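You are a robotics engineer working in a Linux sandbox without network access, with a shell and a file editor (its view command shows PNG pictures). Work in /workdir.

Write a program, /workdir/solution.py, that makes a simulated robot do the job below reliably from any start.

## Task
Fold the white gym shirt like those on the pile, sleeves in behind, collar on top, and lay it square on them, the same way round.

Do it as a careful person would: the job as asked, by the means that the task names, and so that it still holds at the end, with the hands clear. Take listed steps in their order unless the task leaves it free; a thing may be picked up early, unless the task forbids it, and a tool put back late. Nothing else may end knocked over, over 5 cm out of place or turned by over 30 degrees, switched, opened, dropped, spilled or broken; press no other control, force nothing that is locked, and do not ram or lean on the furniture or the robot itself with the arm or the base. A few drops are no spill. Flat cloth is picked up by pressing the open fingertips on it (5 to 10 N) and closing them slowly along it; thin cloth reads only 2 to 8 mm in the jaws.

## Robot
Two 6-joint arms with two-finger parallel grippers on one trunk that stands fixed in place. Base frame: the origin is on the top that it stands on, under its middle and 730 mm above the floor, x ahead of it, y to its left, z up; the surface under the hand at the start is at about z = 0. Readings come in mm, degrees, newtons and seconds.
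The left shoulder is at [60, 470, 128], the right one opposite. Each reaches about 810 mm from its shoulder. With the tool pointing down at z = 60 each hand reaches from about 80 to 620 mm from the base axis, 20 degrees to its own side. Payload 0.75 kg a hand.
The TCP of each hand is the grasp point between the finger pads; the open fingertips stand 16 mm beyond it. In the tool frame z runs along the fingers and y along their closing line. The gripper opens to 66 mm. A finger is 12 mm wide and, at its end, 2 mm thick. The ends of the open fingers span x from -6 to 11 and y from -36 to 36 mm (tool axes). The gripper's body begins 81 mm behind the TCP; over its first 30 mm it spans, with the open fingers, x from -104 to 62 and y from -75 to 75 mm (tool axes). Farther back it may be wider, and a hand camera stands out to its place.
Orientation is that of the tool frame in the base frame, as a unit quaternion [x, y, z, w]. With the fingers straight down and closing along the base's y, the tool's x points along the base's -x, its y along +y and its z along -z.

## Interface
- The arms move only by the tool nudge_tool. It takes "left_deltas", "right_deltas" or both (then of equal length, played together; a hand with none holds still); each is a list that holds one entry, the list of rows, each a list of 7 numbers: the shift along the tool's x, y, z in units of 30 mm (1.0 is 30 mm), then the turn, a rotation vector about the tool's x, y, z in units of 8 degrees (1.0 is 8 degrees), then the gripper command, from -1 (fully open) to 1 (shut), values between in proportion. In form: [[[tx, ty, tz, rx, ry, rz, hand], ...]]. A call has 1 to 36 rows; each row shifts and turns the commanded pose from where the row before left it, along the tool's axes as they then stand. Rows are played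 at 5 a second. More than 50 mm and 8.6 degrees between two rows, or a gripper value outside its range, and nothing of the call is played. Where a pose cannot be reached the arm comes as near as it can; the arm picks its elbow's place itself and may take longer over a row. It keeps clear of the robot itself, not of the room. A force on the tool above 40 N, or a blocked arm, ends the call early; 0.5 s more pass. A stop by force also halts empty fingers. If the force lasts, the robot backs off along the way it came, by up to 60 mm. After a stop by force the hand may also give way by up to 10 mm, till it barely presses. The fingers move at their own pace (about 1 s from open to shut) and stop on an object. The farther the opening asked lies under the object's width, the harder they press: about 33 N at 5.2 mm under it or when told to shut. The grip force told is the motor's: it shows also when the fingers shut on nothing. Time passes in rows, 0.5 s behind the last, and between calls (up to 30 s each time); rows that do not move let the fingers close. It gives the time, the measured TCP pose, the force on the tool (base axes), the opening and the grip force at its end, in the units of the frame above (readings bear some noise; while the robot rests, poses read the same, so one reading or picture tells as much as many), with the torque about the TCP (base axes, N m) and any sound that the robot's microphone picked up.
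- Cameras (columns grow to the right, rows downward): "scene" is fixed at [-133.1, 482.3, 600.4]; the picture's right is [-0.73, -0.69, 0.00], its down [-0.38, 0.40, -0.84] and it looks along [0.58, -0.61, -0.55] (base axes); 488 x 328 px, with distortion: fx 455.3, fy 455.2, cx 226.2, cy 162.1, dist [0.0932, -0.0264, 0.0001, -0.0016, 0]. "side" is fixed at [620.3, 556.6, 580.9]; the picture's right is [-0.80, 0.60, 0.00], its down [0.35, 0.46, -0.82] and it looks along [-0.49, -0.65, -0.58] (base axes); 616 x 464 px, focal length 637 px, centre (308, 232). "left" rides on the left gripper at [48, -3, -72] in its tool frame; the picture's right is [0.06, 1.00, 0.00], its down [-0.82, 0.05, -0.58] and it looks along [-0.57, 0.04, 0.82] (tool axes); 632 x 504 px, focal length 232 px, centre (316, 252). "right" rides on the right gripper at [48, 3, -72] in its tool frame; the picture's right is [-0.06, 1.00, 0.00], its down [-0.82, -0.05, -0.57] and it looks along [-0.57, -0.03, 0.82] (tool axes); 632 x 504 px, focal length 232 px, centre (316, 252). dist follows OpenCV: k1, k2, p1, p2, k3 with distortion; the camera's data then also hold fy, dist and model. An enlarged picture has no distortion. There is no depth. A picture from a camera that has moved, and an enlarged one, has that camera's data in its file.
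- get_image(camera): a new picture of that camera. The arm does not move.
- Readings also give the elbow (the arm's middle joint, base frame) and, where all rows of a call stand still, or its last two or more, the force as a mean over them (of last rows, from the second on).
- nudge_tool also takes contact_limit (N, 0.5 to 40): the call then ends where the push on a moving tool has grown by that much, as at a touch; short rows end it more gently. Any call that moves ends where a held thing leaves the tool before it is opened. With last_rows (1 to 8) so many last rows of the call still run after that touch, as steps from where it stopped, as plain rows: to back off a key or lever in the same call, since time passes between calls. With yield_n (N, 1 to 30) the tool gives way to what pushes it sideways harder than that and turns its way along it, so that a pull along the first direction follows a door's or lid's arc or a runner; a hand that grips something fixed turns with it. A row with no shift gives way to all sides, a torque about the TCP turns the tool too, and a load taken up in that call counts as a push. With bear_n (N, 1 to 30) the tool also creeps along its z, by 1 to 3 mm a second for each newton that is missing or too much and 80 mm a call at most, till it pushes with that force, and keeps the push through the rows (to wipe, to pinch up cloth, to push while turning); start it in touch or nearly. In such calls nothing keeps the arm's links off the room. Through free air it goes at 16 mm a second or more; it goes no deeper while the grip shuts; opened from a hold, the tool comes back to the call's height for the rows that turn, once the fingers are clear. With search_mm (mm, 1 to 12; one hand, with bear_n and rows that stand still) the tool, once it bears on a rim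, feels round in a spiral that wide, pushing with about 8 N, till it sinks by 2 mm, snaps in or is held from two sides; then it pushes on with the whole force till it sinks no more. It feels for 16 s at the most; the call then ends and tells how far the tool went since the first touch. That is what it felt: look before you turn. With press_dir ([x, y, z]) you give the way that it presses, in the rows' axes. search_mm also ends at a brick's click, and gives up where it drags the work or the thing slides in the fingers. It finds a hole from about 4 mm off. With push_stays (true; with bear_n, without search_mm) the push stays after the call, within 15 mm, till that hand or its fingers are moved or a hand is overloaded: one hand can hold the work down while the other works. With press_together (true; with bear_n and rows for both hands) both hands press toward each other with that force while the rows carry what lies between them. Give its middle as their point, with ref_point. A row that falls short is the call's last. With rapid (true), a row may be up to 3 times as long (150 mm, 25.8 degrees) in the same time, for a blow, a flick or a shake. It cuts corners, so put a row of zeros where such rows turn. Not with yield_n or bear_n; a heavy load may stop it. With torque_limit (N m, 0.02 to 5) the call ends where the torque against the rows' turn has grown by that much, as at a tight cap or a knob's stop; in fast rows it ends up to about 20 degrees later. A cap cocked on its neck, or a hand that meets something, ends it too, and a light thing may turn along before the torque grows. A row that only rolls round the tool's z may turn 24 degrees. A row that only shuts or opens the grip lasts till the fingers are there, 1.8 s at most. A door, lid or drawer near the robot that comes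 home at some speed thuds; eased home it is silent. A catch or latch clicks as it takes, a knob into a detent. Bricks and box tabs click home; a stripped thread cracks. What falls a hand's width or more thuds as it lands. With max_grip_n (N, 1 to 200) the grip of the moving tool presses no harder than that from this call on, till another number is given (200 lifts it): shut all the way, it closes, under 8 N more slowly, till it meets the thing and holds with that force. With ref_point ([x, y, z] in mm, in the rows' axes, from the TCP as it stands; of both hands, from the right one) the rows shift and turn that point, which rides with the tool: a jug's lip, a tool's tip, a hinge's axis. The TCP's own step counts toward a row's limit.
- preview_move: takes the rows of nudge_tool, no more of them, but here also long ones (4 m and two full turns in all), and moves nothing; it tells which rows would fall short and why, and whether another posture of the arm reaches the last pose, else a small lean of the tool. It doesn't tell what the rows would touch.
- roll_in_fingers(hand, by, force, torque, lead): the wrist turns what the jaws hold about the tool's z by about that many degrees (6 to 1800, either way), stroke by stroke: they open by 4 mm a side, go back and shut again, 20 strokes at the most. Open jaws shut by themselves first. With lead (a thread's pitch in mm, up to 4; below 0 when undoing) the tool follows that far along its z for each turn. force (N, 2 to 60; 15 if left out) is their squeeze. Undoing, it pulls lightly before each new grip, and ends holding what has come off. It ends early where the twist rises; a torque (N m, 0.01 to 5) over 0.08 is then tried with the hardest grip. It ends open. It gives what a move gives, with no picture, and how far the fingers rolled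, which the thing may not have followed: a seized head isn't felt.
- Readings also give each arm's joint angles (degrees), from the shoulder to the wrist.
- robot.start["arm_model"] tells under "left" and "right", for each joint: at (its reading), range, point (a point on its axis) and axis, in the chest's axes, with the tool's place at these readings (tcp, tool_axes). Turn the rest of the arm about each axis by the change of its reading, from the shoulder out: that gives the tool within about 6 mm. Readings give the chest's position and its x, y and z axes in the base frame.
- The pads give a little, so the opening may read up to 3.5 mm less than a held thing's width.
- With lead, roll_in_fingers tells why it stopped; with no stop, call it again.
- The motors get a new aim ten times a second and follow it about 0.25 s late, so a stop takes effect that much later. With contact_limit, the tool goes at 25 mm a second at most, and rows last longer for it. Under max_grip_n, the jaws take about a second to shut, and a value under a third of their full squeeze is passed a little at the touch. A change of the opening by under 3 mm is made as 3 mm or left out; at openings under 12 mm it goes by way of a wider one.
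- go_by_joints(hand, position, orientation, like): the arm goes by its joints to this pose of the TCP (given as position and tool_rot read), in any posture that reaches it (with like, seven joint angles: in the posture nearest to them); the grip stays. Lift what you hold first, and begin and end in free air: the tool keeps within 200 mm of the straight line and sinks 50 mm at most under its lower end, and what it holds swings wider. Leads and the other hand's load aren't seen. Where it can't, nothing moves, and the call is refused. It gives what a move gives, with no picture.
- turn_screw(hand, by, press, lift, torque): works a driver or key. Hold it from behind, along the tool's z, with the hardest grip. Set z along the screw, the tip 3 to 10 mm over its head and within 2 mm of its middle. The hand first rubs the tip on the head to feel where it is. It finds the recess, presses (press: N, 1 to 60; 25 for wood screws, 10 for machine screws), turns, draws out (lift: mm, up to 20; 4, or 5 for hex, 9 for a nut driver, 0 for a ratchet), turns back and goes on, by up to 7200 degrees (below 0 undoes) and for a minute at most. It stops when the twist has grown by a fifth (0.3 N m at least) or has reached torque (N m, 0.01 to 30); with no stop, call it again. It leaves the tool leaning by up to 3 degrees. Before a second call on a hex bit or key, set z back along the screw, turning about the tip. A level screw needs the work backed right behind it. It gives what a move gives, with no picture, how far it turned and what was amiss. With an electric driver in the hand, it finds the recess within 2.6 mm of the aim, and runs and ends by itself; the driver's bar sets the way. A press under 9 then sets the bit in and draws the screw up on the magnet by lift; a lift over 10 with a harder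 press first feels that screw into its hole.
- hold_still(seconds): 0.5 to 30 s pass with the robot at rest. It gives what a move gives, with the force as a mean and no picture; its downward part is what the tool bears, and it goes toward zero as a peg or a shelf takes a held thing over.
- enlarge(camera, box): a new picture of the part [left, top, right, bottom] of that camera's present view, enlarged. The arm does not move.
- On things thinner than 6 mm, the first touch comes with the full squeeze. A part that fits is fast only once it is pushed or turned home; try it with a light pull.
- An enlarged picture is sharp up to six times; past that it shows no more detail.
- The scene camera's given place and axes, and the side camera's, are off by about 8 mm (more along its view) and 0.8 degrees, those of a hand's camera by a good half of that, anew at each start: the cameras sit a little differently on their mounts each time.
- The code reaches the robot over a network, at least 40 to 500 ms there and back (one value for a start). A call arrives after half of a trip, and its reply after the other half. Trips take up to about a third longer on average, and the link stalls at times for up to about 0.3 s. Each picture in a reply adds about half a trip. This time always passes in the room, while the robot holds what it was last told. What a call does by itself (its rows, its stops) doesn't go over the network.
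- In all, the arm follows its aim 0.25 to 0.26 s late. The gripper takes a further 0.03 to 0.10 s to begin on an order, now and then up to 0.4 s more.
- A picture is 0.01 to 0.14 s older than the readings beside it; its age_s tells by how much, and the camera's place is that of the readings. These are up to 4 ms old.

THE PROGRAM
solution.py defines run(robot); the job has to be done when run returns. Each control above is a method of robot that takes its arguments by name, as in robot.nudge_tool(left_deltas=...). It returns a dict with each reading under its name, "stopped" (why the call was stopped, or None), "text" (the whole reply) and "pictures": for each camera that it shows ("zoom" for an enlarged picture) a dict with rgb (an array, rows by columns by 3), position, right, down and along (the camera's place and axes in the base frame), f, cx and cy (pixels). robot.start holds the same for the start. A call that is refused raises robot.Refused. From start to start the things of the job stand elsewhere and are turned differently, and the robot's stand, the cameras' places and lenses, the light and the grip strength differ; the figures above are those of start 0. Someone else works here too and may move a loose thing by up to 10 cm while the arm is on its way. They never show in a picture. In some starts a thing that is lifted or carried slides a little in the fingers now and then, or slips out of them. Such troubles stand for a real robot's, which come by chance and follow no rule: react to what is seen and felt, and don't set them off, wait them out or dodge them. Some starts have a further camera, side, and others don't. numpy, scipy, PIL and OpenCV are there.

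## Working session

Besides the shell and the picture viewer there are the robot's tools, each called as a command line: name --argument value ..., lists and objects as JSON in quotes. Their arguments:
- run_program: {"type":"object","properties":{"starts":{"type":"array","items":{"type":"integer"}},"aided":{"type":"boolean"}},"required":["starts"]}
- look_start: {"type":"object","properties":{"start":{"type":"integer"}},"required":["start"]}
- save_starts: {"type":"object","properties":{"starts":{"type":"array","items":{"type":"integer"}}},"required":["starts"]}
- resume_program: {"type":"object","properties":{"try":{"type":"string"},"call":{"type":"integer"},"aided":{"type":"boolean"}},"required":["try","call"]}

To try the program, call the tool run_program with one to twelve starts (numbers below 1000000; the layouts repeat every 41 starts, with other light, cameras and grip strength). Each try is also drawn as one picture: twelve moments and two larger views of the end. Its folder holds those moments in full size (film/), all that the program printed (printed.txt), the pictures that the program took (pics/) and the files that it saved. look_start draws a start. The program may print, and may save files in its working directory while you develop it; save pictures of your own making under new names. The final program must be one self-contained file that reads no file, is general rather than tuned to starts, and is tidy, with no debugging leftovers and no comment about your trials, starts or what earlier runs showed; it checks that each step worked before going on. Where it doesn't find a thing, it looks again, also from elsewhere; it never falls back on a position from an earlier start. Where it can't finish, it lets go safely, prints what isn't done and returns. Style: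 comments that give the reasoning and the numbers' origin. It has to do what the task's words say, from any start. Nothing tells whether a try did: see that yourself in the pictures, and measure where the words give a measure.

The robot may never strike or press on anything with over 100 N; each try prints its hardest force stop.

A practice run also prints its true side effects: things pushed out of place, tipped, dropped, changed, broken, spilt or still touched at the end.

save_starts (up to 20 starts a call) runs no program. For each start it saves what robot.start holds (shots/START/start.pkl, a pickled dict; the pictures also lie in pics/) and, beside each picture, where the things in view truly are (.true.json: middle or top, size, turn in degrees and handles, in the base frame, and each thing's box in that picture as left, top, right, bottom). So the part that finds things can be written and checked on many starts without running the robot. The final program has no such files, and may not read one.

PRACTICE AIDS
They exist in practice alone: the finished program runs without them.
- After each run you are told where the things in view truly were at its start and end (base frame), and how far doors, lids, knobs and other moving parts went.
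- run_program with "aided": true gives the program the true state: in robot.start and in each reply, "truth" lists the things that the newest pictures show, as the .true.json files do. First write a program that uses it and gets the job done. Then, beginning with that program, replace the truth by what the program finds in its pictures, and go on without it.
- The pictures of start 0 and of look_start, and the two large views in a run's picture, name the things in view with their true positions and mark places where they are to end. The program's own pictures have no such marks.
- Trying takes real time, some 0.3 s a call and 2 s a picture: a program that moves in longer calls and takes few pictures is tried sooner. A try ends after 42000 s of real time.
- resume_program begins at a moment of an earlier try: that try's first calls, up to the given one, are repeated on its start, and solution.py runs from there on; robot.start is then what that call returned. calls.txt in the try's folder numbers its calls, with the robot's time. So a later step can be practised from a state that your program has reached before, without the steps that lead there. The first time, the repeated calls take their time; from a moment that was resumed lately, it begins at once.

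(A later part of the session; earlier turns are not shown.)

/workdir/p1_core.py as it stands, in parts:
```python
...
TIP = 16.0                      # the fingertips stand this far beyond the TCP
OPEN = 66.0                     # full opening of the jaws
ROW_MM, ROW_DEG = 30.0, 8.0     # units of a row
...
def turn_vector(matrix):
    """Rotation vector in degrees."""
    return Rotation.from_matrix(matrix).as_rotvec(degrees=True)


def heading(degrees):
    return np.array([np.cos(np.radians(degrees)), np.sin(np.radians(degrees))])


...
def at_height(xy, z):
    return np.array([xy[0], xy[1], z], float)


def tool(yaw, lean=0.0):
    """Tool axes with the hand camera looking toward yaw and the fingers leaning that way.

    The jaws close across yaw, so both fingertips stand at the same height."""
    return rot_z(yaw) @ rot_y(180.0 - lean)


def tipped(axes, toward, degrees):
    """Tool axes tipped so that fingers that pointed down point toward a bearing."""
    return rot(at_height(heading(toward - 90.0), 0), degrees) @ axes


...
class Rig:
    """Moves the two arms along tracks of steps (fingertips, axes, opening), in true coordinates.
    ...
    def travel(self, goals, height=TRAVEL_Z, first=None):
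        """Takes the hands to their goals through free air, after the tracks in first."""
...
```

```bash
cd /workdir && cat p2_vision.py
```

```text
# ---------------------------------------------------------------- pictures

# The plan view covers all that the arms can reach: x0, y0, cell size, cells along x and y.
PLAN_X, PLAN_Y, CELL, PLAN_SHAPE = -60.0, -720.0, 4.0, (225, 360)
PLAN_POINTS = np.stack(np.meshgrid(PLAN_X + CELL * np.arange(PLAN_SHAPE[0]),
                                   PLAN_Y + CELL * np.arange(PLAN_SHAPE[1]), indexing="ij"), -1)
CLOTH_Z = 2.0       # half the thickness of a shirt lying flat


def cell_of(points):
    index = np.round((np.asarray(points)[..., :2] - (PLAN_X, PLAN_Y)) / CELL).astype(int)
    return np.clip(index[..., 0], 0, PLAN_SHAPE[0] - 1), np.clip(index[..., 1], 0, PLAN_SHAPE[1] - 1)


def plan_mask(polygon):
    mask = np.zeros(PLAN_SHAPE, np.uint8)
    corners = (polygon - (PLAN_X, PLAN_Y))[:, ::-1] / CELL
    return cv2.fillPoly(mask, [np.round(corners * 16).astype(np.int32)], 1, shift=4) > 0


class View:
    """A hand camera's picture, sorted into white cloth, brown table top and the rest."""

    def __init__(self, picture, arm):
        self.arm = arm
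        self.f, self.centre = picture["f"], np.array([picture["cx"], picture["cy"]])
        axes = np.c_[picture["right"], picture["down"], picture["along"]] @ arm.mount[1].T
        axes = Rotation.from_matrix(axes).as_matrix()
        self.angles = arm.angles(picture["position"] - axes @ arm.mount[0], axes)
        self._sort(picture["rgb"].astype(np.float32))

    def camera(self, errors=None):
        errors = self.arm.errors if errors is None else errors
        return self.arm.camera(self.arm.links(self.angles + errors[:6])[2], errors)

    def pixels(self, points):
        """Columns and rows of base frame points; far off the picture for those behind it."""
        position, axes = self.camera()
        local = (points - position) @ axes
        return np.where(local[..., 2:] > 1, self.f * local[..., :2] / np.maximum(local[..., 2:], 1)
                        + self.centre - 0.5, -1e4).astype(np.float32)

    def sample(self, image, points):
        where = self.pixels(points)
        return cv2.remap(image.astype(np.float32), where[..., 0], where[..., 1], cv2.INTER_LINEAR)

    def plan(self, image, z):
        """An image of this view as it falls on the level z."""
        return self.sample(image, np.dstack([PLAN_POINTS, np.full(PLAN_SHAPE, z)]))

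    def shows(self, points, z):
        """Which points on the level z are in the picture, not hidden and near enough to be sharp."""
        points = np.c_[points, np.full(len(points), z)]
        near = np.linalg.norm(points - self.camera()[0], axis=1) < 2.5 * self.f
        return near & (self.sample(self.clear, points[None])[0] > 0.9)

    def _sort(self, rgb):
        # Exposure and colour cast differ, so all is judged against the cloth's own white: the
        # brightest part of what lies well within the arms' reach, which leaves out walls and floor.
        smooth = cv2.GaussianBlur(rgb, (0, 0), 1.0) + 3.0
        reach = at_height((0, 0), 0) + np.dstack([PLAN_POINTS[35:165:2, 65:295:2], np.zeros((65, 115))])
        seen = self.sample(smooth, reach).reshape(-1, 3)
        seen = seen[seen[:, 0] > 0]
        if len(seen) < 50:
            seen = smooth.reshape(-1, 3)
        least = seen.min(1)
        white = np.median(seen[least >= 0.8 * np.percentile(least, 99)], axis=0)
        self.light = smooth[..., 2] / white[2]
        warmth = smooth[..., 0] / white[0] / self.light
        # Against that white the wood has 1.5 to 2 times as much red as blue, the black robot and
        # shaded cloth about as much; the robot stays under a third of the brightness.
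        self.cloth = (self.light > 0.45) & (warmth > 0.8) & (warmth < 1.2)
        self.table = ndimage.binary_opening((warmth > 1.27) & (self.light < 0.5)
                                            & (smooth[..., 0] > 0.13 * white[0]), np.ones((3, 3)))
        self.clear = ndimage.binary_erosion(ndimage.binary_closing(self.cloth | self.table, iterations=3),
                                            iterations=7)
        # Glare turns the wood grey or white but never blue or green: that is some other thing.
        green = smooth[..., 1] / white[1] / (self.light * (1 + warmth) / 2)
        self.thing = ndimage.binary_opening(((warmth < 0.75) | (np.abs(green - 1) > 0.3))
                                            & (smooth / white > 0.2).any(2), np.ones((3, 3)))
        self._trace(cv2.GaussianBlur(rgb[..., 2], (0, 0), 0.7))

    def _trace(self, blue):
        """Finds, to a part of a pixel, the edges where cloth ends on bare table."""
        mask = self.cloth.astype(np.uint8)
        outlines = cv2.findContours(mask, cv2.RETR_EXTERNAL, cv2.CHAIN_APPROX_NONE)[0]
        points = np.vstack([np.zeros((0, 2), int)] + [c[::3, 0] for c in outlines if len(c) > 40])
        slope = np.gradient(cv2.GaussianBlur(mask.astype(np.float32), (0, 0), 2.0))
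        out = -np.c_[slope[1][points[:, 1], points[:, 0]], slope[0][points[:, 1], points[:, 0]]]
        out /= np.linalg.norm(out, axis=1, keepdims=True) + 1e-9

        def across(image, offsets):
            where = points[:, None] + offsets[None, :, None] * out[:, None]
            return ndimage.map_coordinates(image, [where[..., 1], where[..., 0]], order=1)

        offsets = np.arange(-3.0, 4.1, 0.5)
        profile = across(blue, offsets)
        low, high = profile[:, -3:].mean(1, keepdims=True), profile[:, :3].mean(1, keepdims=True)
        edge = offsets[0] - 0.25 + 0.5 * np.clip((profile - low) / np.maximum(high - low, 1), 0, 1).sum(1)
        good = (across(self.table.astype(np.float32), np.array([4.0, 6.0])).min(1) > 0.5) & (high > 1.5 * low)[:, 0]
        pixels = (points + edge[:, None] * out)[good] + 0.5
        self.rays = np.c_[(pixels - self.centre) / self.f, np.ones(len(pixels))]
        self.outward = np.c_[out[good] / self.f, np.zeros(len(pixels))]

    def edge_points(self, z, errors=None, rays=None):
        """The edges as they fall on the level z, and the mm that a pixel spans there."""
        position, axes = self.camera(errors)
        way = (self.rays if rays is None else rays) @ axes.T
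        depth = (z - position[2]) / np.minimum(way[:, 2], -0.05)
        return position[:2] + way[:, :2] * depth[:, None], depth * np.linalg.norm(way, axis=1) / self.f


def votes(views, z):
    """Per cell of the plan, how many views show cloth and how many bare table on the level z."""
    return (sum(view.plan(view.cloth, z) for view in views), sum(view.plan(view.table, z) for view in views))


def search(views, polygon, z, turns, near=None, radius=0.0, without=None):
    """The pose at which an outline best covers cloth with bare table round it, and that share."""
    cloth, table = votes(views, z)
    evidence = ((cloth - table) / np.maximum(cloth + table, 1)).astype(np.float32)
    if without is not None:
        evidence[without] = 0
    evidence = cv2.resize(evidence, None, fx=0.5, fy=0.5, interpolation=cv2.INTER_AREA)
    middle = (polygon.min(0) + polygon.max(0)) / 2
    half = int(np.linalg.norm(polygon - middle, axis=1).max() / (2 * CELL)) + 5
    padded = cv2.copyMakeBorder(evidence, half, half, half, half, cv2.BORDER_CONSTANT)
    where = PLAN_POINTS[:2 * evidence.shape[0]:2, :2 * evidence.shape[1]:2] + CELL / 2
    best = (-np.inf, None)
    for turn in turns:
        inside = np.zeros((2 * half + 1,) * 2, np.uint8)
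        corners = place((0, 0, turn), polygon - middle)[:, ::-1] / (2 * CELL) + half
        cv2.fillPoly(inside, [np.round(corners).astype(np.int32)], 1)
        pattern = 2.0 * inside - cv2.dilate(inside, np.ones((9, 9), np.uint8))
        score = cv2.matchTemplate(padded, pattern.astype(np.float32), cv2.TM_CCORR) / np.abs(pattern).sum()
        if near is not None:
            score[np.linalg.norm(where - near, axis=2) > radius] = -np.inf
        peak = np.unravel_index(score.argmax(), score.shape)
        if score[peak] > best[0]:
            best = (float(score[peak]), np.array([*place((*where[peak], turn), -middle), turn]))
    return best[1], best[0]


def fit_outline(views, outline, guess, spread, z, gates, bulge=0.0, about=None, calibrate=False):
    """Least squares of the edges in the views against outline(values), a polygon on the level z.

    The values are held to their guess by spread; bulge is the radius of the edges' rounding. With
    about, only the edges near that point count. With calibrate, the errors of the arms are found
    too. Returns the values and the share of the outline in view that edges bear out."""
    arms = list(dict.fromkeys(view.arm for view in views)) if calibrate else []
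    size = len(guess)
    x = np.concatenate([guess] + [arm.errors for arm in arms]).astype(float)
    centre = np.r_[guess, np.zeros(12 * len(arms))]
    spread = np.concatenate([spread] + [ARM_SPREAD] * len(arms))

    def errors(x, view):
        return x[size + 12 * arms.index(view.arm):][:12] if arms else None

    def counted(points):
        return True if about is None else np.linalg.norm(points - about, axis=1) < 100

    def sides(x):
        corners = outline(x[:size])
        run = np.roll(corners, -1, axis=0) - corners
        length = np.maximum(np.linalg.norm(run, axis=1), 1e-6)
        area = np.sum(corners[:, 0] * run[:, 1] - corners[:, 1] * run[:, 0])
        return corners, run, length, np.sign(area) * run[:, ::-1] * (1, -1) / length[:, None]

    for gate in gates:
        corners, run, length, normal = sides(x)
        matched = []
        for view in views:
            points, scale = view.edge_points(z, errors(x, view))
            out = view.edge_points(z, errors(x, view), view.rays + view.outward)[0] - points
            off = points[:, None] - corners
            off -= np.clip((off * run).sum(2) / length ** 2, 0, 1)[..., None] * run
            # An edge only matches a side that faces the same way.
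            distance = np.linalg.norm(off, axis=2) + 1e3 * ((out @ normal.T <= 0) | (length < 1))
            keep = (distance.min(1) < 2 * gate) & (scale < 6) & counted(points)
            side = distance.argmin(1)[keep]
            # A slanting line of sight grazes a rounded edge and meets its middle level farther out.
            position = view.camera(errors(x, view))[0]
            slant = ((points[keep] - position[:2]) * normal[side]).sum(1) / (position[2] - z)
            matched.append((view, view.rays[keep], side, scale[keep], bulge * (np.hypot(1, slant) - 1)))
        side, scale, graze = (np.concatenate([m[k] for m in matched]) for k in (2, 3, 4))

        def edges(x):
            return np.vstack([view.edge_points(z, errors(x, view), rays)[0] for view, rays, *_ in matched])

        def misfit(x, points):
            corners, _, _, normal = sides(x)
            return ((points - corners[side]) * normal[side]).sum(1) - graze

        points = edges(x)
        miss = misfit(x, points)
        slope = np.column_stack([(misfit(x + d, points if k < size else edges(x + d)) - miss) / 0.01
                                 for k, d in enumerate(0.01 * np.eye(len(x)))])
        # Neighbouring edge points share their errors, so each counts as good to 2 px and 2 mm only.
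        weight = np.clip(1 - (miss / (2 * gate)) ** 2, 0, 1) ** 2 / (4 * scale ** 2 + 4)
        x = x - np.linalg.solve(slope.T @ (weight[:, None] * slope) + np.diag(spread ** -2.0),
                                slope.T @ (weight * miss) + (x - centre) / spread ** 2)
    for k, arm in enumerate(arms):
        arm.errors = x[size + 12 * k:][:12]
    points = edges(x)
    rim = along_outline(outline(x[:size]), 10.0)
    shown = (sum(view.shows(rim, z) for view in views) > 0) & counted(rim)
    if not len(points) or shown.sum() < 5:
        return x[:size], 0.0
    return x[:size], float(np.mean(np.linalg.norm(rim[shown, None] - points, axis=2).min(1) < 1.5 * gates[-1]))


# How far the joints' zeros (degrees) and the camera's mount (mm, degrees) may be off: the wrist
# carries the 2 to 6 degrees that the robot's description gives, the large joints its few mm.
ARM_SPREAD = np.array([0.9, 0.5, 0.5, 2.2, 1.6, 1.9, 4.0, 4.0, 4.0, 0.4, 0.4, 0.4])

# The left half of a child's T-shirt, as a first guess that the pictures correct.
HEM, ARMPIT, CUFF_LOW, CUFF_HIGH, SHOULDER, NECK, COLLAR_TIP, NAPE_SIDE, NAPE = range(9)
T_SHIRT = np.array([(0, 166), (262, 166), (247, 204), (341, 263), (400, 162),
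                    (438, 68), (451, 53), (438, 29), (435, 0)], float)


def mirrored(half):
    return np.vstack([half, half[-2::-1] * (1, -1)])


def survey_shirt(views):
    """Finds the open shirt's pose and outline, and the errors of both arms along with them."""
    pose, cover = search(views, mirrored(T_SHIRT), CLOTH_Z, np.arange(-180, 180, 8))
    if cover < 0.3:
        return None
    # First the shirt keeps its shape while the cameras come into line; then its corners go free,
    # but for the hem's u and the nape's v, which define its frame.
    pose, _ = fit_outline(views, lambda p: place(p, mirrored(T_SHIRT)), pose, np.array([200.0, 200, 60]),
                          CLOTH_Z, (45, 35, 25, 15, 8), calibrate=True)
    spread = np.full(T_SHIRT.size, 6.0)
    spread[[0, -1]] = 1e-3
    values, borne = fit_outline(views, lambda p: place(p[:3], mirrored(p[3:].reshape(-1, 2))),
                                np.r_[pose, T_SHIRT.ravel()], np.r_[200, 200, 60, spread],
                                CLOTH_Z, (8, 5, 4, 3), calibrate=True)
    return (values[:3], values[3:].reshape(-1, 2)) if borne > 0.6 else None



def folded_outline(half, sides=(None, None), end=(0.0, 0.0)):
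    """What is left of the shirt's outline after folding.

    sides holds, for its left and right, None or the fold's distances from the middle at hem and
    shoulder; end holds the u at which each side begins."""
    parts = []
    for side, first in zip(sides, end):
        if side is None:
            parts.append(half)
            continue
        last = np.interp(side[1], half[[NECK, SHOULDER], 1], half[[NECK, SHOULDER], 0])
        parts.append(np.vstack([(first, np.interp(first, (0, last), side)), (last, side[1]), half[NECK:]]))
    return np.vstack([parts[0], parts[1][-2::-1] * (1, -1)])


def pile_outline(half, length, width):
    """A shirt folded to this size, about its middle."""
    top = half[COLLAR_TIP, 0]
    return folded_outline(half, [(width / 2,) * 2] * 2, (top - length,) * 2) - (top - length / 2, 0)


PILE_TOP = 42.0         # two folded shirts of eight to twelve layers each
PILE_RIM = 34.0         # the rounded rim of the upper one, which makes the pile's outline


def find_pile(views, half, near, radius, size=None, without=None):
    """The pose (middle, turn toward the collar) and the size of the pile's top shirt, or None."""
    # Unless it is known, a shirt folded in half and to a little over half its width is looked for.
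    guess = (half[COLLAR_TIP, 0] / 2, 1.1 * half[HEM, 1]) if size is None else size
    pose, cover = search(views, pile_outline(half, *guess), PILE_RIM, np.arange(0, 180, 6), near, radius, without)
    if cover < 0.3:
        return None
    # The neck's ribbing and opening make the collar's end the darker one.
    patch = np.stack(np.meshgrid(np.linspace(0.25, 0.37, 6) * guess[0], np.linspace(-30, 30, 12)), -1)
    darker = 0.0
    for view in views:
        ends = [np.dstack([place(pose, way * patch), np.full(patch.shape[:2], PILE_TOP)]) for way in (1, -1)]
        if min(view.sample(view.cloth, end).mean() for end in ends) > 0.7:
            darker += view.sample(view.light, ends[1]).mean() - view.sample(view.light, ends[0]).mean()
    pose[2] = wrap(pose[2] + (0 if darker > 0 else 180))
    give = 10.0 if size is None else 0.1
    values, borne = fit_outline(views, lambda p: place(p, pile_outline(half, *p[3:])), np.r_[pose, guess],
                                np.array([50, 50, 20, give, give]), PILE_RIM, (16, 10, 6, 5))
    return (values[:3], values[3:]) if borne > 0.4 else None


class Table:
    """Where the table's top is free, and how high all else has to be passed."""

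    # The post at the origin and the arms' feet and turrets, with their radii as the pictures show them.
    POST, FOOT, TURRET = 55.0, 110.0, 70.0
    THING = 80.0        # pictures from above give no heights: other things count as high as a basket
    TALL = 600.0        # the post, and the wall that the table's far edge stands against
    DROP = 1.0          # past its other edges a hand may go, but no cloth

    def __init__(self, views, shoulders):
        wood = votes(views, 0.0)[1] > 0.5
        labels, count = ndimage.label(ndimage.binary_opening(wood, np.ones((5, 5))))
        largest = labels == 1 + np.argmax(np.bincount(labels.ravel(), minlength=count + 2)[1:])
        corners = np.vstack([PLAN_POINTS[largest]] + [(PLAN_X, s[1]) for s in shoulders])
        self.top = plan_mask(cv2.convexHull(corners.astype(np.float32))[:, 0])
        self.fixed = np.where(self.top, 0.0, self.DROP)
        self.far = corners[:, 0].max()
        self.fixed[~self.top & (PLAN_POINTS[..., 0] > self.far - 60)] = self.TALL
        self.fixed[ndimage.binary_opening((sum(view.plan(view.thing, 0.0) for view in views) > 0.5) & ~wood,
                                          np.ones((3, 3)))] = self.THING
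        self.fixed[np.linalg.norm(PLAN_POINTS, axis=2) < self.POST] = self.TALL
        for shoulder in shoulders:
            self.fixed[np.linalg.norm(PLAN_POINTS - shoulder[:2], axis=2) < self.FOOT] = self.THING
            self.fixed[np.linalg.norm(PLAN_POINTS - shoulder[:2], axis=2) < self.TURRET] = self.TALL
        self.set_pile(None)

    def set_pile(self, polygon):
        self.height = self.fixed if polygon is None else np.where(plan_mask(polygon), PILE_TOP, self.fixed)
        free = self.height == 0
        self.distance = CELL * (ndimage.distance_transform_edt(free) - ndimage.distance_transform_edt(~free))
        self.height = ndimage.maximum_filter(self.height, 7)

    def room(self, points):
        """Distance to the nearest obstacle; below 0 inside one."""
        return self.distance[cell_of(points)]

    def headroom(self, tip, axes):
        """How far the gripper's body stays over the table and what stands on it."""
        body = tip + BODY @ axes.T
        return (body[:, 2] - self.height[cell_of(body)]).min()
```

```bash
cd /workdir && cat mock.py dev.py build.py mk.sh rs.sh rb.py variants.py
```

```text
# kinematic dry run of the job on surveyed layouts
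import sys,pickle,time,io,contextlib
exec(''.join(open(f).read() for f in ('p1_core.py','p2_vision.py','p3_plan.py','p4_job.py')))
np.set_printoptions(precision=0,suppress=True,linewidth=200)
SV=pickle.load(open('v/survey.pkl','rb'))
import glob,json
for n in range(40):
    if n in SV: continue
    th={}
    for f in glob.glob(f'shots/{n}/pics/*.true.json'):
        for t in json.load(open(f))['things']: th[(t['name'],tuple(t['centre']))]=t
    t=[t for t in th.values() if 'neck' in t][0]; oc=np.array(t['own_corners'])[:,:2]; o=(oc[0]+oc[1])/2
    p=max((t for t in th.values() if t['name'].startswith('folded')),key=lambda t:t['centre'][2]); bk=[t for t in th.values() if 'basket' in t['name']][0]['centre']
    top=plan_mask(np.array([(-60,-560),(735,-560),(735,660),(-60,660.)])); fx=np.where(top,0,600.)
    fx[plan_mask(np.array([(-100,-55),(100,-55),(100,55),(-100,55.)])+bk[:2])]=80; fx[np.linalg.norm(PLAN_POINTS,axis=2)<55]=600
    for y in (470,-470): fx[np.linalg.norm(PLAN_POINTS-(60,y),axis=2)<110]=80
    SV[n]=(np.r_[o,bearing((oc[2]+oc[3])/2-o)],T_SHIRT,np.r_[p['centre'][:2],p['yaw']+90],np.array([221,180.]),fx,top,None)
SVT=plan_mask(np.array([(-60,-560),(735,-560),(735,660),(-60,660.)]))[:,100].sum()
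class Bot:
    def __init__(s,st):
        s.start=dict(st); s.p={h:(np.array(st[h+'_position'],float),Rotation.from_quat(st[h+'_tool_rot']).as_matrix()) for h in HANDS}; s.t=0; s.arms={h:Arm(h,st) for h in HANDS}; s.job=None
    def nudge_tool(s,**kw):
        rows={h:kw[h+'_deltas'][0] for h in HANDS if h+'_deltas' in kw}; n=len(next(iter(rows.values()))); assert n<=36 and all(len(r)==n for r in rows.values())
        sl={h:99 for h in HANDS}; gap=999; hg=999; head=999; post=999
        for k in range(n):
            for h,r in rows.items():
                r=np.array(r[k]); assert np.linalg.norm(r[:3])*30<=50*(1+2*('rapid' in kw)) and np.linalg.norm(r[3:6])*8<=8.6*(1+2*('rapid' in kw)),(h,k,r)
                p,R=s.p[h]; s.p[h]=(p+R@r[:3]*30,R@cv2.Rodrigues(np.radians(r[3:6]*8))[0])
            T={h:(s.p[h][0]+16*s.p[h][1][:,2],s.p[h][1]) for h in HANDS}
            for h in rows:
                sl[h]=min(sl[h],s.arms[h].slack(*T[h]))
                if hasattr(s.job,'table'): head=min(head,s.job.table.headroom(*T[h]))
                post=min(post,np.linalg.norm(s.arms[h].spine(T[h])[:,:2],axis=1).min())
            gap=min(gap,np.linalg.norm(s.arms['left'].spine(T['left'])[:,None]-s.arms['right'].spine(T['right']),axis=2).min()); hg=min(hg,hand_gap(T['left'],T['right']))
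        s.t+=n*.2+.8
        bad=min(sl.values())<0 or gap<170 or hg<0 or head<-30 or post<110
        if bad or V: print('   %s call rows %d slack %.0f %.0f gap %.0f handgap %.0f head %.0f post %.0f t=%.0f'%('!!' if bad else '  ',n,sl['left'],sl['right'],gap,hg,head,post,s.t))
        if 'bear_n' in kw:
            for h in rows: p,R=s.p[h]; s.p[h]=(p+R[:,2]*(p[2]+16*R[2,2]-2-abs(R[2,1])*max(0,(1-rows[h][-1][6])*16.5))/-R[2,2],R)
        o={'stopped':None,'text':''}
        for h in HANDS: o.update({h+'_position':s.p[h][0],h+'_tool_rot':Rotation.from_matrix(s.p[h][1]).as_quat(),h+'_grip_width':3.})
        return o
def survey(self):
    for stop in SURVEY: self.rig.travel({h: (np.array(tip, float), tool(yaw, lean), OPEN) for h, (tip, yaw, lean) in stop.items()})
    self.pose,self.half,self.pile,self.size,fixed,top,_=SV[s]
    fixed=np.where(~top&(PLAN_POINTS[...,0]<680),1.,fixed)
    fixed=fixed.copy()
    for y in (470,-470): fixed[np.linalg.norm(PLAN_POINTS-(60,y),axis=2)<70]=600
    bk=[t for f in glob.glob(f'shots/{s}/pics/*.true.json') for t in json.load(open(f))['things'] if 'basket' in t['name']][0]['centre']; far=bk[0]+438
    if top[:,100].sum()==SVT: top=plan_mask(np.array([(-60,-620),(far,-620),(far,660),(-60,660.)])); fixed=np.where((fixed==80)|(PLAN_POINTS[...,0]<200)&(fixed==600),fixed,np.where(top,0,np.where(PLAN_POINTS[...,0]>far-60,600.,1.)))
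    self.table=Table.__new__(Table); self.table.far=far; self.table.fixed=fixed; self.table.top=top; self.table.set_pile(place(self.pile, pile_outline(self.half, *self.size)))
class FV:
    cloth=table=None
    def sample(s,a,b): return np.zeros(1)
def lap(self):
    self.rig.travel({'right':self.over_pile()})
    if hasattr(self,'sh'): self.set_pile(np.r_[place(self.pile,(self.sh,0)),self.pile[2]])
_sh=Job.shove
def shove(self,a,b): _sh(self,a,b); self.sh=b-self.size[0]/2
Job.shove=shove
Job.look_at_pile=lap; Job.given_way=lambda s:30.; Job.report=lambda *a:None
Job.survey=survey; Job.snap=lambda self,h:[FV()]; Job.measure=lambda *a:True; Job.dev=lambda *a:None; Job.offset=lambda *a:np.zeros(2)
_pp=plan_path
def plan_path(table,polygon,a,b):
    p=_pp(table,polygon,a,b); print('   room',np.array([table.room(place(q,along_outline(polygon,10))).min() for q in p])[::2]); return p
V=len(sys.argv)>2 and sys.argv[2]=='v'
ns={}; exec(open('variants.py').read(),ns); P0=dict(P)
for s in (map(int,sys.argv[1].split(',')) if len(sys.argv)>1 else range(40)):
    P.update(P0); P.update(ns.get('ALL',{})); P.update(ns['VAR'].get(s,{})); print('==',s); b=Bot(pickle.load(open(f'shots/{s}/start.pkl','rb'))); t=time.process_time(); run(b); print('cpu %.1f sim %.0f'%(time.process_time()-t,b.t))

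# ---------------------------------------------------------------- DEV ONLY
import pickle, time, contextlib, traceback
np.set_printoptions(precision=1, suppress=True, linewidth=200)
class Spy:
    def __init__(s, robot):
        s._r = robot; s.start = robot.start; s.Refused = robot.Refused; s.n = 0; s.pics = []; s.t = 0; s.w0 = time.time(); s.truth = robot.start.get('truth')
    def __getattr__(s, name):
        if name == 'job': raise AttributeError
        def call(**kw):
            w = time.time(); r = getattr(s._r, name)(**kw); s.n += 1
            if r.get('truth'): s.truth = r['truth']
            if name in ('get_image', 'enlarge'):
                p = next(iter(r['pictures'].values())); j = getattr(s, 'job', None)
                s.pics.append((s.n, kw['camera'], dict(p, rgb=cv2.imencode('.png', p['rgb'])[1]), {k: np.copy(getattr(j, k)) if k != 'sides' else list(j.sides) for k in ('pose', 'sides', 'end', 'pile', 'size', 'half', 'package') if getattr(j, k, None) is not None}, [t for t in s.truth or [] if 'neck' in t]))
                t = s.pics[-1][-1]
                print('  #%d pic %s' % (s.n, kw['camera']), *([np.array(t[0]['own_corners']).round().astype(int).tolist(), t[0]['neck'], t[0].get('top_z')] if t and kw['camera'] == 'right' else [])); return r
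            hs = [h for h in HANDS if h + '_deltas' in kw]
            print('  #%d %s rows=%d %s t=%.1f (+%.1f) wall=%.0f' % (s.n, name, len(kw[hs[0] + '_deltas'][0]) if hs else 0,
                  {k: v for k, v in kw.items() if 'deltas' not in k}, r.get('t', 0), r.get('t', 0) - s.t, time.time() - s.w0),
                  *[l for l in r['text'].split('\n') if l.split(':')[0] not in r or l.startswith('stopped')])
            s.t = r.get('t', s.t); s.last = r
            return r
        return call
_call0 = Rig._call
def _call(self, told, options):
    ok = _call0(self, told, options); r = self.robot.last
    for h in told:
        a = self.arms[h]
        print('      %s tip %s err %s rot %s F %s w %.1f' % (h[0], a.pose[0], a.reading[0] - told[h][-1][0], turn_vector(a.reading[1] @ told[h][-1][1].T), np.array(r[h + '_ft_force']), a.width))
    return ok
Rig._call = _call
_run = run
def run(robot):
    with open('log.txt', 'w', buffering=1) as f, contextlib.redirect_stdout(f):
        spy = Spy(robot)
        try: _run(spy)
        except Exception: traceback.print_exc(file=f)
        pickle.dump((robot.start, {h: a.errors for h, a in spy.job.arms.items()}, spy.pics), open('views.pkl', 'wb'))
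        print('END t=%.0f wall=%.0f' % (spy.t, time.time() - spy.w0))
# usage: build.py  -> solution.py = parts + dev + variants from variants.py
import pickle
ns={}; exec(open('variants.py').read(),ns)
keys={}
for s,v in ns['VAR'].items():
    d=pickle.load(open(f'shots/{s}/start.pkl','rb')); keys[(d['left_position'][0],d['right_position'][1])]=v
src=''.join(open(f).read() for f in ('p1_core.py','p2_vision.py','p3_plan.py','p4_job.py','dev.py'))
src+=f'''
VAR={keys!r}
_run2=run
def run(robot):
    P.update({ns.get('ALL',{})!r}); P.update(VAR.get((robot.start['left_position'][0],robot.start['right_position'][1]),{{}})); print(VAR.get((robot.start['left_position'][0],robot.start['right_position'][1])))
    _run2(robot)
'''
open('solution.py','w').write(src); print(list(ns['VAR']))
#!/bin/bash
cat "$@" > /workdir/solution.py
#!/bin/sh
# rs.sh RUN starts... : summary of logs
r=$1; shift
for s in "$@"; do echo "== $s"; grep -E "PINCH|stopped|short|reach|measure|END|Trace|Error|Not done" runs/${r}_start$s/log.txt | sed -e 's/measure.*->//' -e "s/nudge_tool.*wall=[0-9]*//" -e "s/; the commanded.*//" -e "s/'//g" -e 's/  */ /g' | cut -c1-130 | tr '\n' '|'; echo; done
# rb.py RUN START PICNO script.py  -> solution.py that resumes with the job's state at that picture and runs test(job) from script
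import sys,pickle,zlib,base64
parts=('p1_core.py','p2_vision.py','p3_plan.py','p4_job.py')
src=''.join(open(f).read() for f in parts); exec(src)
st,err,pics=pickle.load(open(f'runs/{sys.argv[1]}_start{sys.argv[2]}/views.pkl','rb'))
arms={h:Arm(h,st) for h in HANDS}
for h in HANDS: arms[h].errors=err[h]
ex=pickle.load(open(f'runs/{sys.argv[5]}/views.pkl','rb'))[2] if len(sys.argv)>5 else pics
views=[View(dict(p[2],rgb=cv2.imdecode(p[2]['rgb'],1)),arms[p[1]]) for p in pics[:12]]
table=Table(views,[a.shoulder for a in arms.values()])
J=[p for p in ex if p[0]>=int(sys.argv[3])][0][3]; print({k:v for k,v in J.items() if k!='half'})
st={k:v for k,v in st.items() if k not in('truth','text')}; st['pictures']={k:{a:(b.tolist() if hasattr(b,'tolist') else b) for a,b in p.items() if a!='rgb'} for k,p in st['pictures'].items()}
blob=base64.b64encode(zlib.compress(pickle.dumps((st,err,J,table.fixed,table.top)))).decode()
src+=f'''
import pickle,zlib,base64
STATE=pickle.loads(zlib.decompress(base64.b64decode({blob!r})))
{open(sys.argv[4]).read()}
def run(robot):
    st,err,J,fixed,top=STATE
    for p in st['pictures'].values():
        for k in ('position','right','down','along'): p[k]=np.array(p[k])
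    robot.start=st; job=Job(robot); robot.job=job
    r=robot.hold_still(seconds=0.5)
    for h,a in job.arms.items(): a.errors=err[h]; a.read(r); a.opening=0.0 if a.width<12 else min(round(a.width),OPEN)
    for k,v in J.items(): setattr(job,k,v)
    job.radius=12.0; job.table=Table.__new__(Table); job.table.fixed=fixed; job.table.top=top
    job.table.set_pile(place(job.pile,pile_outline(job.half,*job.size)))
    try: test(job)
    except Trouble as t: print('Not done:',t)
'''+open('dev.py').read().replace("pickle.dump((robot.start,","pickle.dump((spy.start,")
open('solution.py','w').write(src)
VAR={}
```

View /workdir/start0/pics/000_side.png

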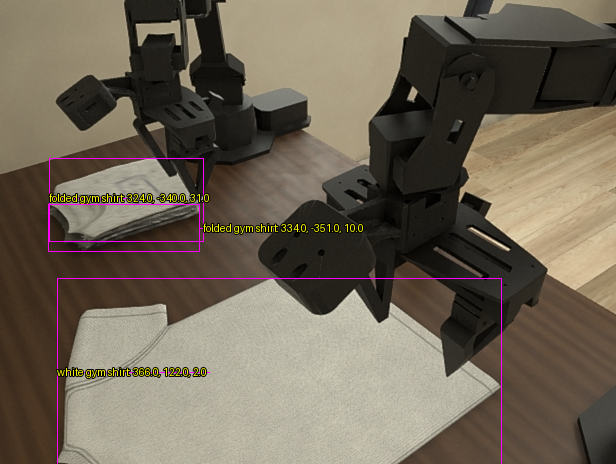

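View /workdir/start0/pics/000_scene.png

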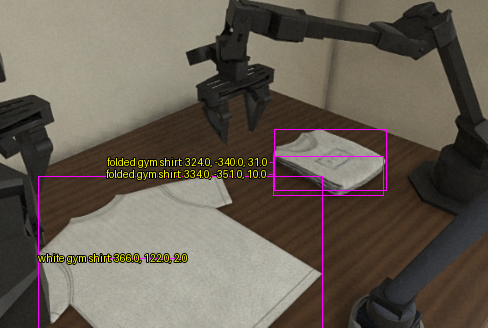

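```bash
cd /workdir && tail -32 runs/020_start36/log.txt | cut -c1-330; grep -c . v/mock.txt; sed -n 1,60p v/mock.txt | cut -c1-200
```

```text
      r tip [ 114.7 -291.8   60.1] err [-2.  -1.4  0.1] rot [-0.   0.3 -0.3] F [2.1 4.4 0. ] w 4.5
  #106 pic right [[268, -159, 56], [300, -240, 53], [270, -311, 49], [218, -202, 47]] [288.0, -201.0, 59.0] 78.0
R down shirt c [-16.   5.] 54.0 corners [[84, 99, 52], [-105, 100, 64], [-112, -81, 44], [77, -92, 51]] top 78.0 neck [83. -1.] 59.0
R down pile 31.0 [-20.   2.] turn 1.2
R down pile 10.0 [ 5. -9.] turn -1.8
  #107 nudge_tool rows=4 {} t=170.5 (+2.7) wall=3400
      r tip [ 102.8 -301.4  108.6] err [ 0.5 -3.2 -4.6] rot [-0.6 -0.2 -0. ] F [ 1.4  1.2 -3. ] w 30.5
  #108 nudge_tool rows=16 {} t=174.4 (+3.9) wall=3408 stopped in row 16 (right hand): the arm was blocked (arm near the robot's body); the commanded pose is now the measured one
      r tip [  58.2 -320.3  111.3] err [ 0.3  1.5 67.2] rot [0.7 0.  0.8] F [ 0.2  1.7 -4.1] w 66.1
  #109 nudge_tool rows=2 {} t=175.5 (+1.1) wall=3411
      r tip [  77.9 -304.9   47.5] err [-1.7  5.   9.4] rot [1.3 0.1 0.1] F [-0.6  0.   2.5] w 66.1
  #110 nudge_tool rows=2 {} t=176.7 (+1.2) wall=3422
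      r tip [ 100.1 -299.6   28. ] err [-0.2 -0.6 -2. ] rot [-0.2  0.1  0.6] F [-3.9 -4.7  7.9] w 65.8
  #111 nudge_tool rows=2 {} t=177.8 (+1.1) wall=3444
      r tip [ 107.6 -299.2   27.1] err [-0.1 -4.1 -2.8] rot [-0.4  0.  -0.4] F [-2.1 -4.   0.9] w 66.1
  #112 pic right [[279, -157, 55], [312, -239, 52], [281, -310, 49], [230, -200, 46]] [300.0, -199.0, 59.0] 78.0
R pushed shirt c [-5.  2.] 54.0 corners [[96, 96, 51], [-95, 96, 65], [-103, -84, 45], [87, -97, 50]] top 78.0 neck [95. -5.] 59.0
R pushed pile 31.0 [-9. -2.] turn 0.2
R pushed pile 10.0 [  9. -10.] turn -1.8
  #113 nudge_tool rows=2 {} t=179.2 (+1.4) wall=3467
      r tip [  84.  -307.9   41.3] err [ 2.8  1.1 -3.6] rot [-0.7 -0.  -0.1] F [ 0.4  3.1 -3.4] w 66.1
  #114 nudge_tool rows=16 {} t=183.1 (+3.9) wall=3475
      r tip [ 205.8 -232.5  293.4] err [-3.3 -2.2  3.4] rot [ 0.6 -0.   0. ] F [-2.1 -2.4 -4.3] w 66.1
  #115 pic right [[280, -157, 56], [312, -239, 52], [281, -310, 49], [230, -200, 47]] [300.0, -199.0, 60.0] 78.0
R end shirt c [-5.  2.] 54.0 corners [[96, 96, 52], [-94, 96, 65], [-103, -84, 44], [88, -97, 50]] top 78.0 neck [95. -5.] 60.0
R end pile 31.0 [-9. -2.] turn 0.2
R end pile 10.0 [  9. -10.] turn -1.8
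  #116 nudge_tool rows=5 {} t=185.1 (+2.0) wall=3481
      l tip [275.  203.3 173.4] err [1.1 2.6 3.3] rot [ 0.4 -1.  -0.2] F [0.4 0.4 1.8] w 66.1
  #117 pic left
  #118 pic scene
END t=185 wall=3484
1043
== 0
   room [ 80.  68.  60.  60.  64.  61.  40.  36.  48.  74.  93. 106.]
slide [135. 120.   1.] -> [ 340. -112.   90.] {'left': array([375., 130.]), 'right': array([ 35., -30.])} 23
fold left [564. 218.   2.] [320. 218.  14.] yaw -90 lean 10 roll 35 +0 slack 9 head 43 gap 140
fold right [472. -94.   2.] [392. -94.  14.] yaw 90 lean 10 roll 35 +0 slack 15 head 43 gap 140
PINCH 0 42 {'left': 3.0, 'right': 3.0}
fold left [116. 218.   2.] [360. 218.  14.] yaw 90 lean 0 roll 35 +0 slack 24 head 50 gap 101
fold right [208. -94.   2.] [288. -94.  14.] yaw -90 lean 0 roll 35 +0 slack 26 head 50 gap 101
PINCH 0 42 {'left': 3.0, 'right': 3.0}
   room [128. 116. 100.  92.  84.  88. 102.  95.  78.  73.  72.  86.]
slide [ 340. -112.   90.] -> [580.   0. 180.] {'left': array([405.,   0.]), 'right': array([75.,  0.])} 23
fold left [173.  76.   2.] [562.  87.  24.] yaw 90 lean 20 roll 0 +10 slack 14 head 53 gap 23
fold right [173. -76.   2.] [562. -87.  24.] yaw -90 lean 20 roll 0 +10 slack 14 head 53 gap 23
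PINCH 0 40 {'right': 3.0, 'left': 3.0}
lack -87.34817747305075
beside [-100.  349.] 3.0
   room [156. 128. 100.  71.  48.  41.  29.  32.  36.  40.  36.  32.]
spot [-20.   0.]
beside [  4. -14.] -3.0
   room [32. 32. 28.]
spot [-10.   0.]
beside [-0.  1.] 3.0
PINCH 0 42.0 {'right': 3.0}
shove -140.5 -110.5 -10 -4.440892098500626e-16 10066.489353462035
   !! call rows 17 slack 99 12 gap 715 handgap 531 head -466 post 331 t=154
cpu 4.3 sim 162
== 1
   room [112.  99.  84.  78.  57.  52.  56.  71.  89.  88.  88.]
slide [189.  -0.  10.] -> [ 340. -112.   90.] {'left': array([375., 130.]), 'right': array([ 35., -10.])} 21
fold left [565. 218.   2.] [318. 218.  14.] yaw -90 lean 10 roll 35 +0 slack 9 head 43 gap 140
fold right [474. -94.   2.] [389. -94.  14.] yaw 90 lean 10 roll 35 +0 slack 16 head 43 gap 140
PINCH 0 42 {'left': 3.0, 'right': 3.0}
fold left [115. 218.   2.] [362. 218.  14.] yaw 90 lean 0 roll 35 +0 slack 24 head 50 gap 101
fold right [206. -94.   2.] [291. -94.  14.] yaw -90 lean 0 roll 35 +0 slack 26 head 50 gap 101
PINCH 0 42 {'left': 3.0, 'right': 3.0}
   room [ 88.  92. 100. 116. 132. 129. 122.  95.  78.  69.  72.  86.]
slide [ 340. -112.   90.] -> [580.   0. 180.] {'left': array([405.,   0.]), 'right': array([75.,  0.])} 23
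fold left [174.  75.   2.] [562.  86.  24.] yaw 90 lean 20 roll 0 +10 slack 14 head 53 gap 22
fold right [174. -75.   2.] [562. -86.  24.] yaw -90 lean 20 roll 0 +10 slack 14 head 53 gap 22
PINCH 0 40 {'right': 3.0, 'left': 3.0}
lack 42.72090190662312
shove 120.23771693287527 67.51681502625215 10 -180.00000000000003 0.0
beside [-15. 365.] -15.45330775575917
   room [144. 128. 108.  96.  77.  57.  40.  36.  39.  32.  28.  24.]
spot [-20.   0.]
beside [  1. -15.] 3.0
   room [24. 28. 25.]
spot [-10.   0.]
beside [-0.  1.] -3.0
PINCH 0 42.0 {'right': 3.0}
shove -140.2377169328753 -67.51681502625215 -10 0.0 0.0
   !! call rows 16 slack 99 10 gap 830 handgap 630 head -367 post 474 t=166
cpu 5.0 sim 174
== 2
   room [96. 93. 72. 48. 36. 28. 39. 44. 63. 72. 72.]
slide [145. 110.   2.] -> [ 340. -112.   90.] {'left': array([375., 130.]), 'right': array([ 35., -30.])} 22
fold left [564. 218.   2.] [320. 218.  14.] yaw -90 lean 10 roll 35 +0 slack 9 head 43 gap 140
fold right [472. -94.   2.] [392. -94.  14.] yaw 90 lean 10 roll 35 +0 slack 15 head 24 gap 140
PINCH 0 42 {'left': 3.0, 'right': 3.0}
fold left [116. 218.   2.] [360. 218.  14.] yaw 90 lean 0 roll 35 +0 slack 24 head 50 gap 101
```

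```bash
cd /workdir && cat > e5.py <<'EOF'

def run(robot):
    rig = Rig(robot); arm = rig.arms['right']
    f = open('log.txt', 'w')
    for az in (0, 60):
        rig.travel({'right': (at_height(arm.shoulder[:2] + 280 * heading(az), 150), tool(az, 0), OPEN)})
        for z in (15, 60):
            for yaw in (0, 45, 90, 135, -90):
                for tilt in (-20, -10, 0, 15, 30):
                    axes = tipped(tool(az + yaw), az, tilt)
                    rs = np.arange(280, 50, -10)
                    steps = [(*arm.reading, OPEN)] + [(at_height(arm.shoulder[:2] + r * heading(az), z), axes, OPEN) for r in rs]
                    rows = [[*map(float, a[1].T @ (b[0] - TIP * b[1][:, 2] - a[0] + TIP * a[1][:, 2]) / ROW_MM), *map(float, turn_vector(a[1].T @ b[1]) / ROW_DEG), -1.0] for a, b in zip(steps, steps[1:])]
                    try:
                        r = robot.preview_move(right_deltas=[rows])
                        t = r['text']
                    except robot.Refused as e:
                        t = 'REFUSED ' + str(e)
                    print(az, z, yaw, tilt, '|', t.replace('\n', ' / '), file=f)
    f.close()
EOF
./mk.sh p1_core.py e5.py
```

```text
(no output)
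```

run_program --starts '[0]' --aided true

```text
start 0: the program ran to its end; ended at 10 s after 102 calls; force stops 0; side effects: none; picture: runs/021_start0/film.png
truly, at the start (base frame, mm): white gym shirt middle [366.0, 122.0, 2.0], its own corners (two of the hem, then the upper outer ends) [[137.0, -47.0, 2.0], [133.0, 286.0, 2.0], [478.0, 376.0, 3.0], [484.0, -129.0, 3.0]], the middle of its top edge [569.0, 125.0, 2.0], 100% lying open; peg basket middle [362.0, 520.0, 35.0], turned -90.0 degrees; folded gym shirt middle [324.0, -340.0, 31.0], turned -93.0 degrees; folded gym shirt middle [334.0, -351.0, 10.0], turned -95.0 degrees
truly, at the end (base frame, mm): white gym shirt middle [366.0, 122.0, 2.0], its own corners (two of the hem, then the upper outer ends) [[137.0, -47.0, 2.0], [133.0, 286.0, 2.0], [478.0, 376.0, 3.0], [484.0, -129.0, 3.0]], the middle of its top edge [569.0, 125.0, 2.0], 100% lying open; folded gym shirt middle [324.0, -340.0, 31.0], turned -93.0 degrees; folded gym shirt middle [334.0, -351.0, 10.0], turned -95.0 degrees; peg basket middle [362.0, 520.0, 35.0], turned -90.0 degrees
```

```bash
cd /workdir && head -3 runs/021_start0/log.txt | cut -c1-900; cut -c1-260 runs/021_start0/log.txt | sed -n '4,30p'
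```

```text
0 15 0 -20 | right hand would fall short: row 18, 19, 20, 21, 22, 23 (row 18: the arm would meet the robot's body; short by 4.0 mm and 0.0 degrees; no clear posture reaches the last pose from here)
0 15 0 -10 | right hand would fall short: row 17, 18, 19, 20, 21, 22, 23 (row 17: the arm would meet the robot's body; short by 4.0 mm and 0.0 degrees; no clear posture reaches the last pose from here)
0 15 0 0 | right hand would fall short: row 16, 17, 18, 19, 20, 21, 22, 23 (row 16: the arm would meet the robot's body; short by 7.0 mm and 0.0 degrees; no clear posture reaches the last pose from here)
0 15 0 15 | right hand would fall short: row 12, 13, 14, 15, 16, 17, 18, 19, 20, 21, 22, 23 (row 12: the arm would meet the robot's body; short by 10.0 mm and 0.0 degrees; no clear posture reaches the last pose from here)
0 15 0 30 | right hand would fall short: row 9, 10, 11, 12, 13, 14, 15, 16, 17, 18, 19, 20, 21, 22, 23 (row 9: the arm would meet the robot's body; short by 11.0 mm and 0.0 degrees; no clear posture reaches the last pose from here)
0 15 45 -20 | right hand would fall short: row 16, 17, 18, 19, 20, 21, 22, 23 (row 16: the arm would meet the robot's body; short by 10.0 mm and 0.0 degrees; no clear posture reaches the last pose from here)
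0 15 45 -10 | right hand would fall short: row 14, 15, 16, 17, 18, 19, 20, 21, 22, 23 (row 14: the arm would meet the robot's body; short by 5.0 mm and 0.0 degrees; no clear posture reaches the last pose from here)
0 15 45 0 | right hand would fall short: row 13, 14, 15, 16, 17, 18, 19, 20, 21, 22, 23 (row 13: the arm would meet the robot's body; short by 10.0 mm and 0.0 degrees; no clear posture reaches the last pose from here)
0 15 45 15 | right hand would fall short: row 11, 12, 13, 14, 15, 16, 17, 18, 19, 20, 21, 22, 23 (row 11: the arm would meet the robot's body; short by 4.0 mm and 0.0 degrees; no clear posture reaches the last pose from here)
0 15 45 30 | right hand would fall short: row 8, 9, 10, 11, 12, 13, 14, 15, 16, 17, 18, 19, 20, 21, 22, 23 (row 8: the arm would meet the robot's body; short by 8.0 mm and 0.0 degrees; no clear posture reaches the last pose from here)
0 15 90 -20 | right hand would fall short: row 15, 16, 17, 18, 19, 20, 21, 22, 23 (row 15: the arm would meet the robot's body; short by 7.0 mm and 0.0 degrees; no clear posture reaches the last pose from here)
0 15 90 -10 | right hand would fall short: row 14, 15, 16, 17, 18, 19, 20, 21, 22, 23 (row 14: the arm would meet the robot's body; short by 8.0 mm and 0.0 degrees; no clear posture reaches the last pose from here)
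0 15 90 0 | right hand would fall short: row 13, 14, 15, 16, 17, 18, 19, 20, 21, 22, 23 (row 13: the arm would meet the robot's body; short by 9.0 mm and 0.0 degrees; no clear posture reaches the last pose from here)
0 15 90 15 | right hand would fall short: row 9, 10, 11, 12, 13, 14, 15, 16, 17, 18, 19, 20, 21, 22, 23 (row 9: the arm would meet the robot's body; short by 5.0 mm and 0.0 degrees; no clear posture reaches the last pose from here)
0 15 90 30 | right hand would fall short: row 7, 8, 9, 10, 11, 12, 13, 14, 15, 16, 17, 18, 19, 20, 21, 22, 23 (row 7: the arm would meet the robot's body; short by 9.0 mm and 0.0 degrees; no clear posture reaches the last pose from here)
0 15 135 -20 | right hand would fall short: row 15, 16, 17, 18, 19, 20, 21, 22, 23 (row 15: the arm would meet the robot's body; short by 4.0 mm and 0.0 degrees; no clear posture reaches the last pose from here)
0 15 135 -10 | right hand would fall short: row 14, 15, 16, 17, 18, 19, 20, 21, 22, 23 (row 14: the arm would meet the robot's body; short by 9.0 mm and 0.0 degrees; no clear posture reaches the last pose from here)
0 15 135 0 | right hand would fall short: row 13, 14, 15, 16, 17, 18, 19, 20, 21, 22, 23 (row 13: the arm would meet the robot's body; short by 12.0 mm and 0.0 degrees; no clear posture reaches the last pose from here)
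0 15 135 15 | right hand would fall short: row 10, 11, 12, 13, 14, 15, 16, 17, 18, 19, 20, 21, 22, 23 (row 10: the arm would meet the robot's body; short by 3.0 mm and 0.0 degrees; no clear posture reaches the last pose from here)
0 15 135 30 | right hand would fall short: row 5, 6, 7, 8, 9, 10, 11, 12, 13, 14, 15, 16, 17, 18, 19, 20, 21, 22, 23 (row 5: the arm would meet the robot's body; short by 4.0 mm and 0.0 degrees; no clear posture reaches the last pose from here)
0 15 -90 -20 | right hand would fall short: row 15, 16, 17, 18, 19, 20, 21, 22, 23 (row 15: the arm would meet the robot's body; short by 7.0 mm and 0.0 degrees; no clear posture reaches the last pose from here)
0 15 -90 -10 | right hand would fall short: row 14, 15, 16, 17, 18, 19, 20, 21, 22, 23 (row 14: the arm would meet the robot's body; short by 8.0 mm and 0.0 degrees; no clear posture reaches the last pose from here)
0 15 -90 0 | right hand would fall short: row 13, 14, 15, 16, 17, 18, 19, 20, 21, 22, 23 (row 13: the arm would meet the robot's body; short by 9.0 mm and 0.0 degrees; no clear posture reaches the last pose from here)
0 15 -90 15 | right hand would fall short: row 9, 10, 11, 12, 13, 14, 15, 16, 17, 18, 19, 20, 21, 22, 23 (row 9: the arm would meet the robot's body; short by 7.0 mm and 0.0 degrees; no clear posture reaches the last pose from here)
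0 15 -90 30 | right hand would fall short: row 7, 8, 9, 10, 11, 12, 13, 14, 15, 16, 17, 18, 19, 20, 21, 22, 23 (row 7: the arm would meet the robot's body; short by 9.0 mm and 0.0 degrees; no clear posture reaches the last pose from here)
0 60 0 -20 | right hand would fall short: row 18, 19, 20, 21, 22, 23 (row 18: the arm would meet the robot's body; short by 8.0 mm and 0.0 degrees; no clear posture reaches the last pose from here)
0 60 0 -10 | right hand would fall short: row 18, 19, 20, 21, 22, 23 (row 18: the arm would meet the robot's body; short by 8.0 mm and 0.0 degrees; no clear posture reaches the last pose from here)
0 60 0 0 | right hand would fall short: row 18, 19, 20, 21, 22, 23 (row 18: the arm would meet the robot's body; short by 13.0 mm and 0.0 degrees; no clear posture reaches the last pose from here)
0 60 0 15 | right hand would fall short: row 17, 18, 19, 20, 21, 22, 23 (row 17: the arm would meet the robot's body; short by 11.0 mm and 0.0 degrees; no clear posture reaches the last pose from here)
0 60 0 30 | right hand would fall short: row 14, 15, 16, 17, 18, 19, 20, 21, 22, 23 (row 14: the arm would meet the robot's body; short by 7.0 mm and 0.0 degrees; no clear posture reaches the last pose from here)
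```

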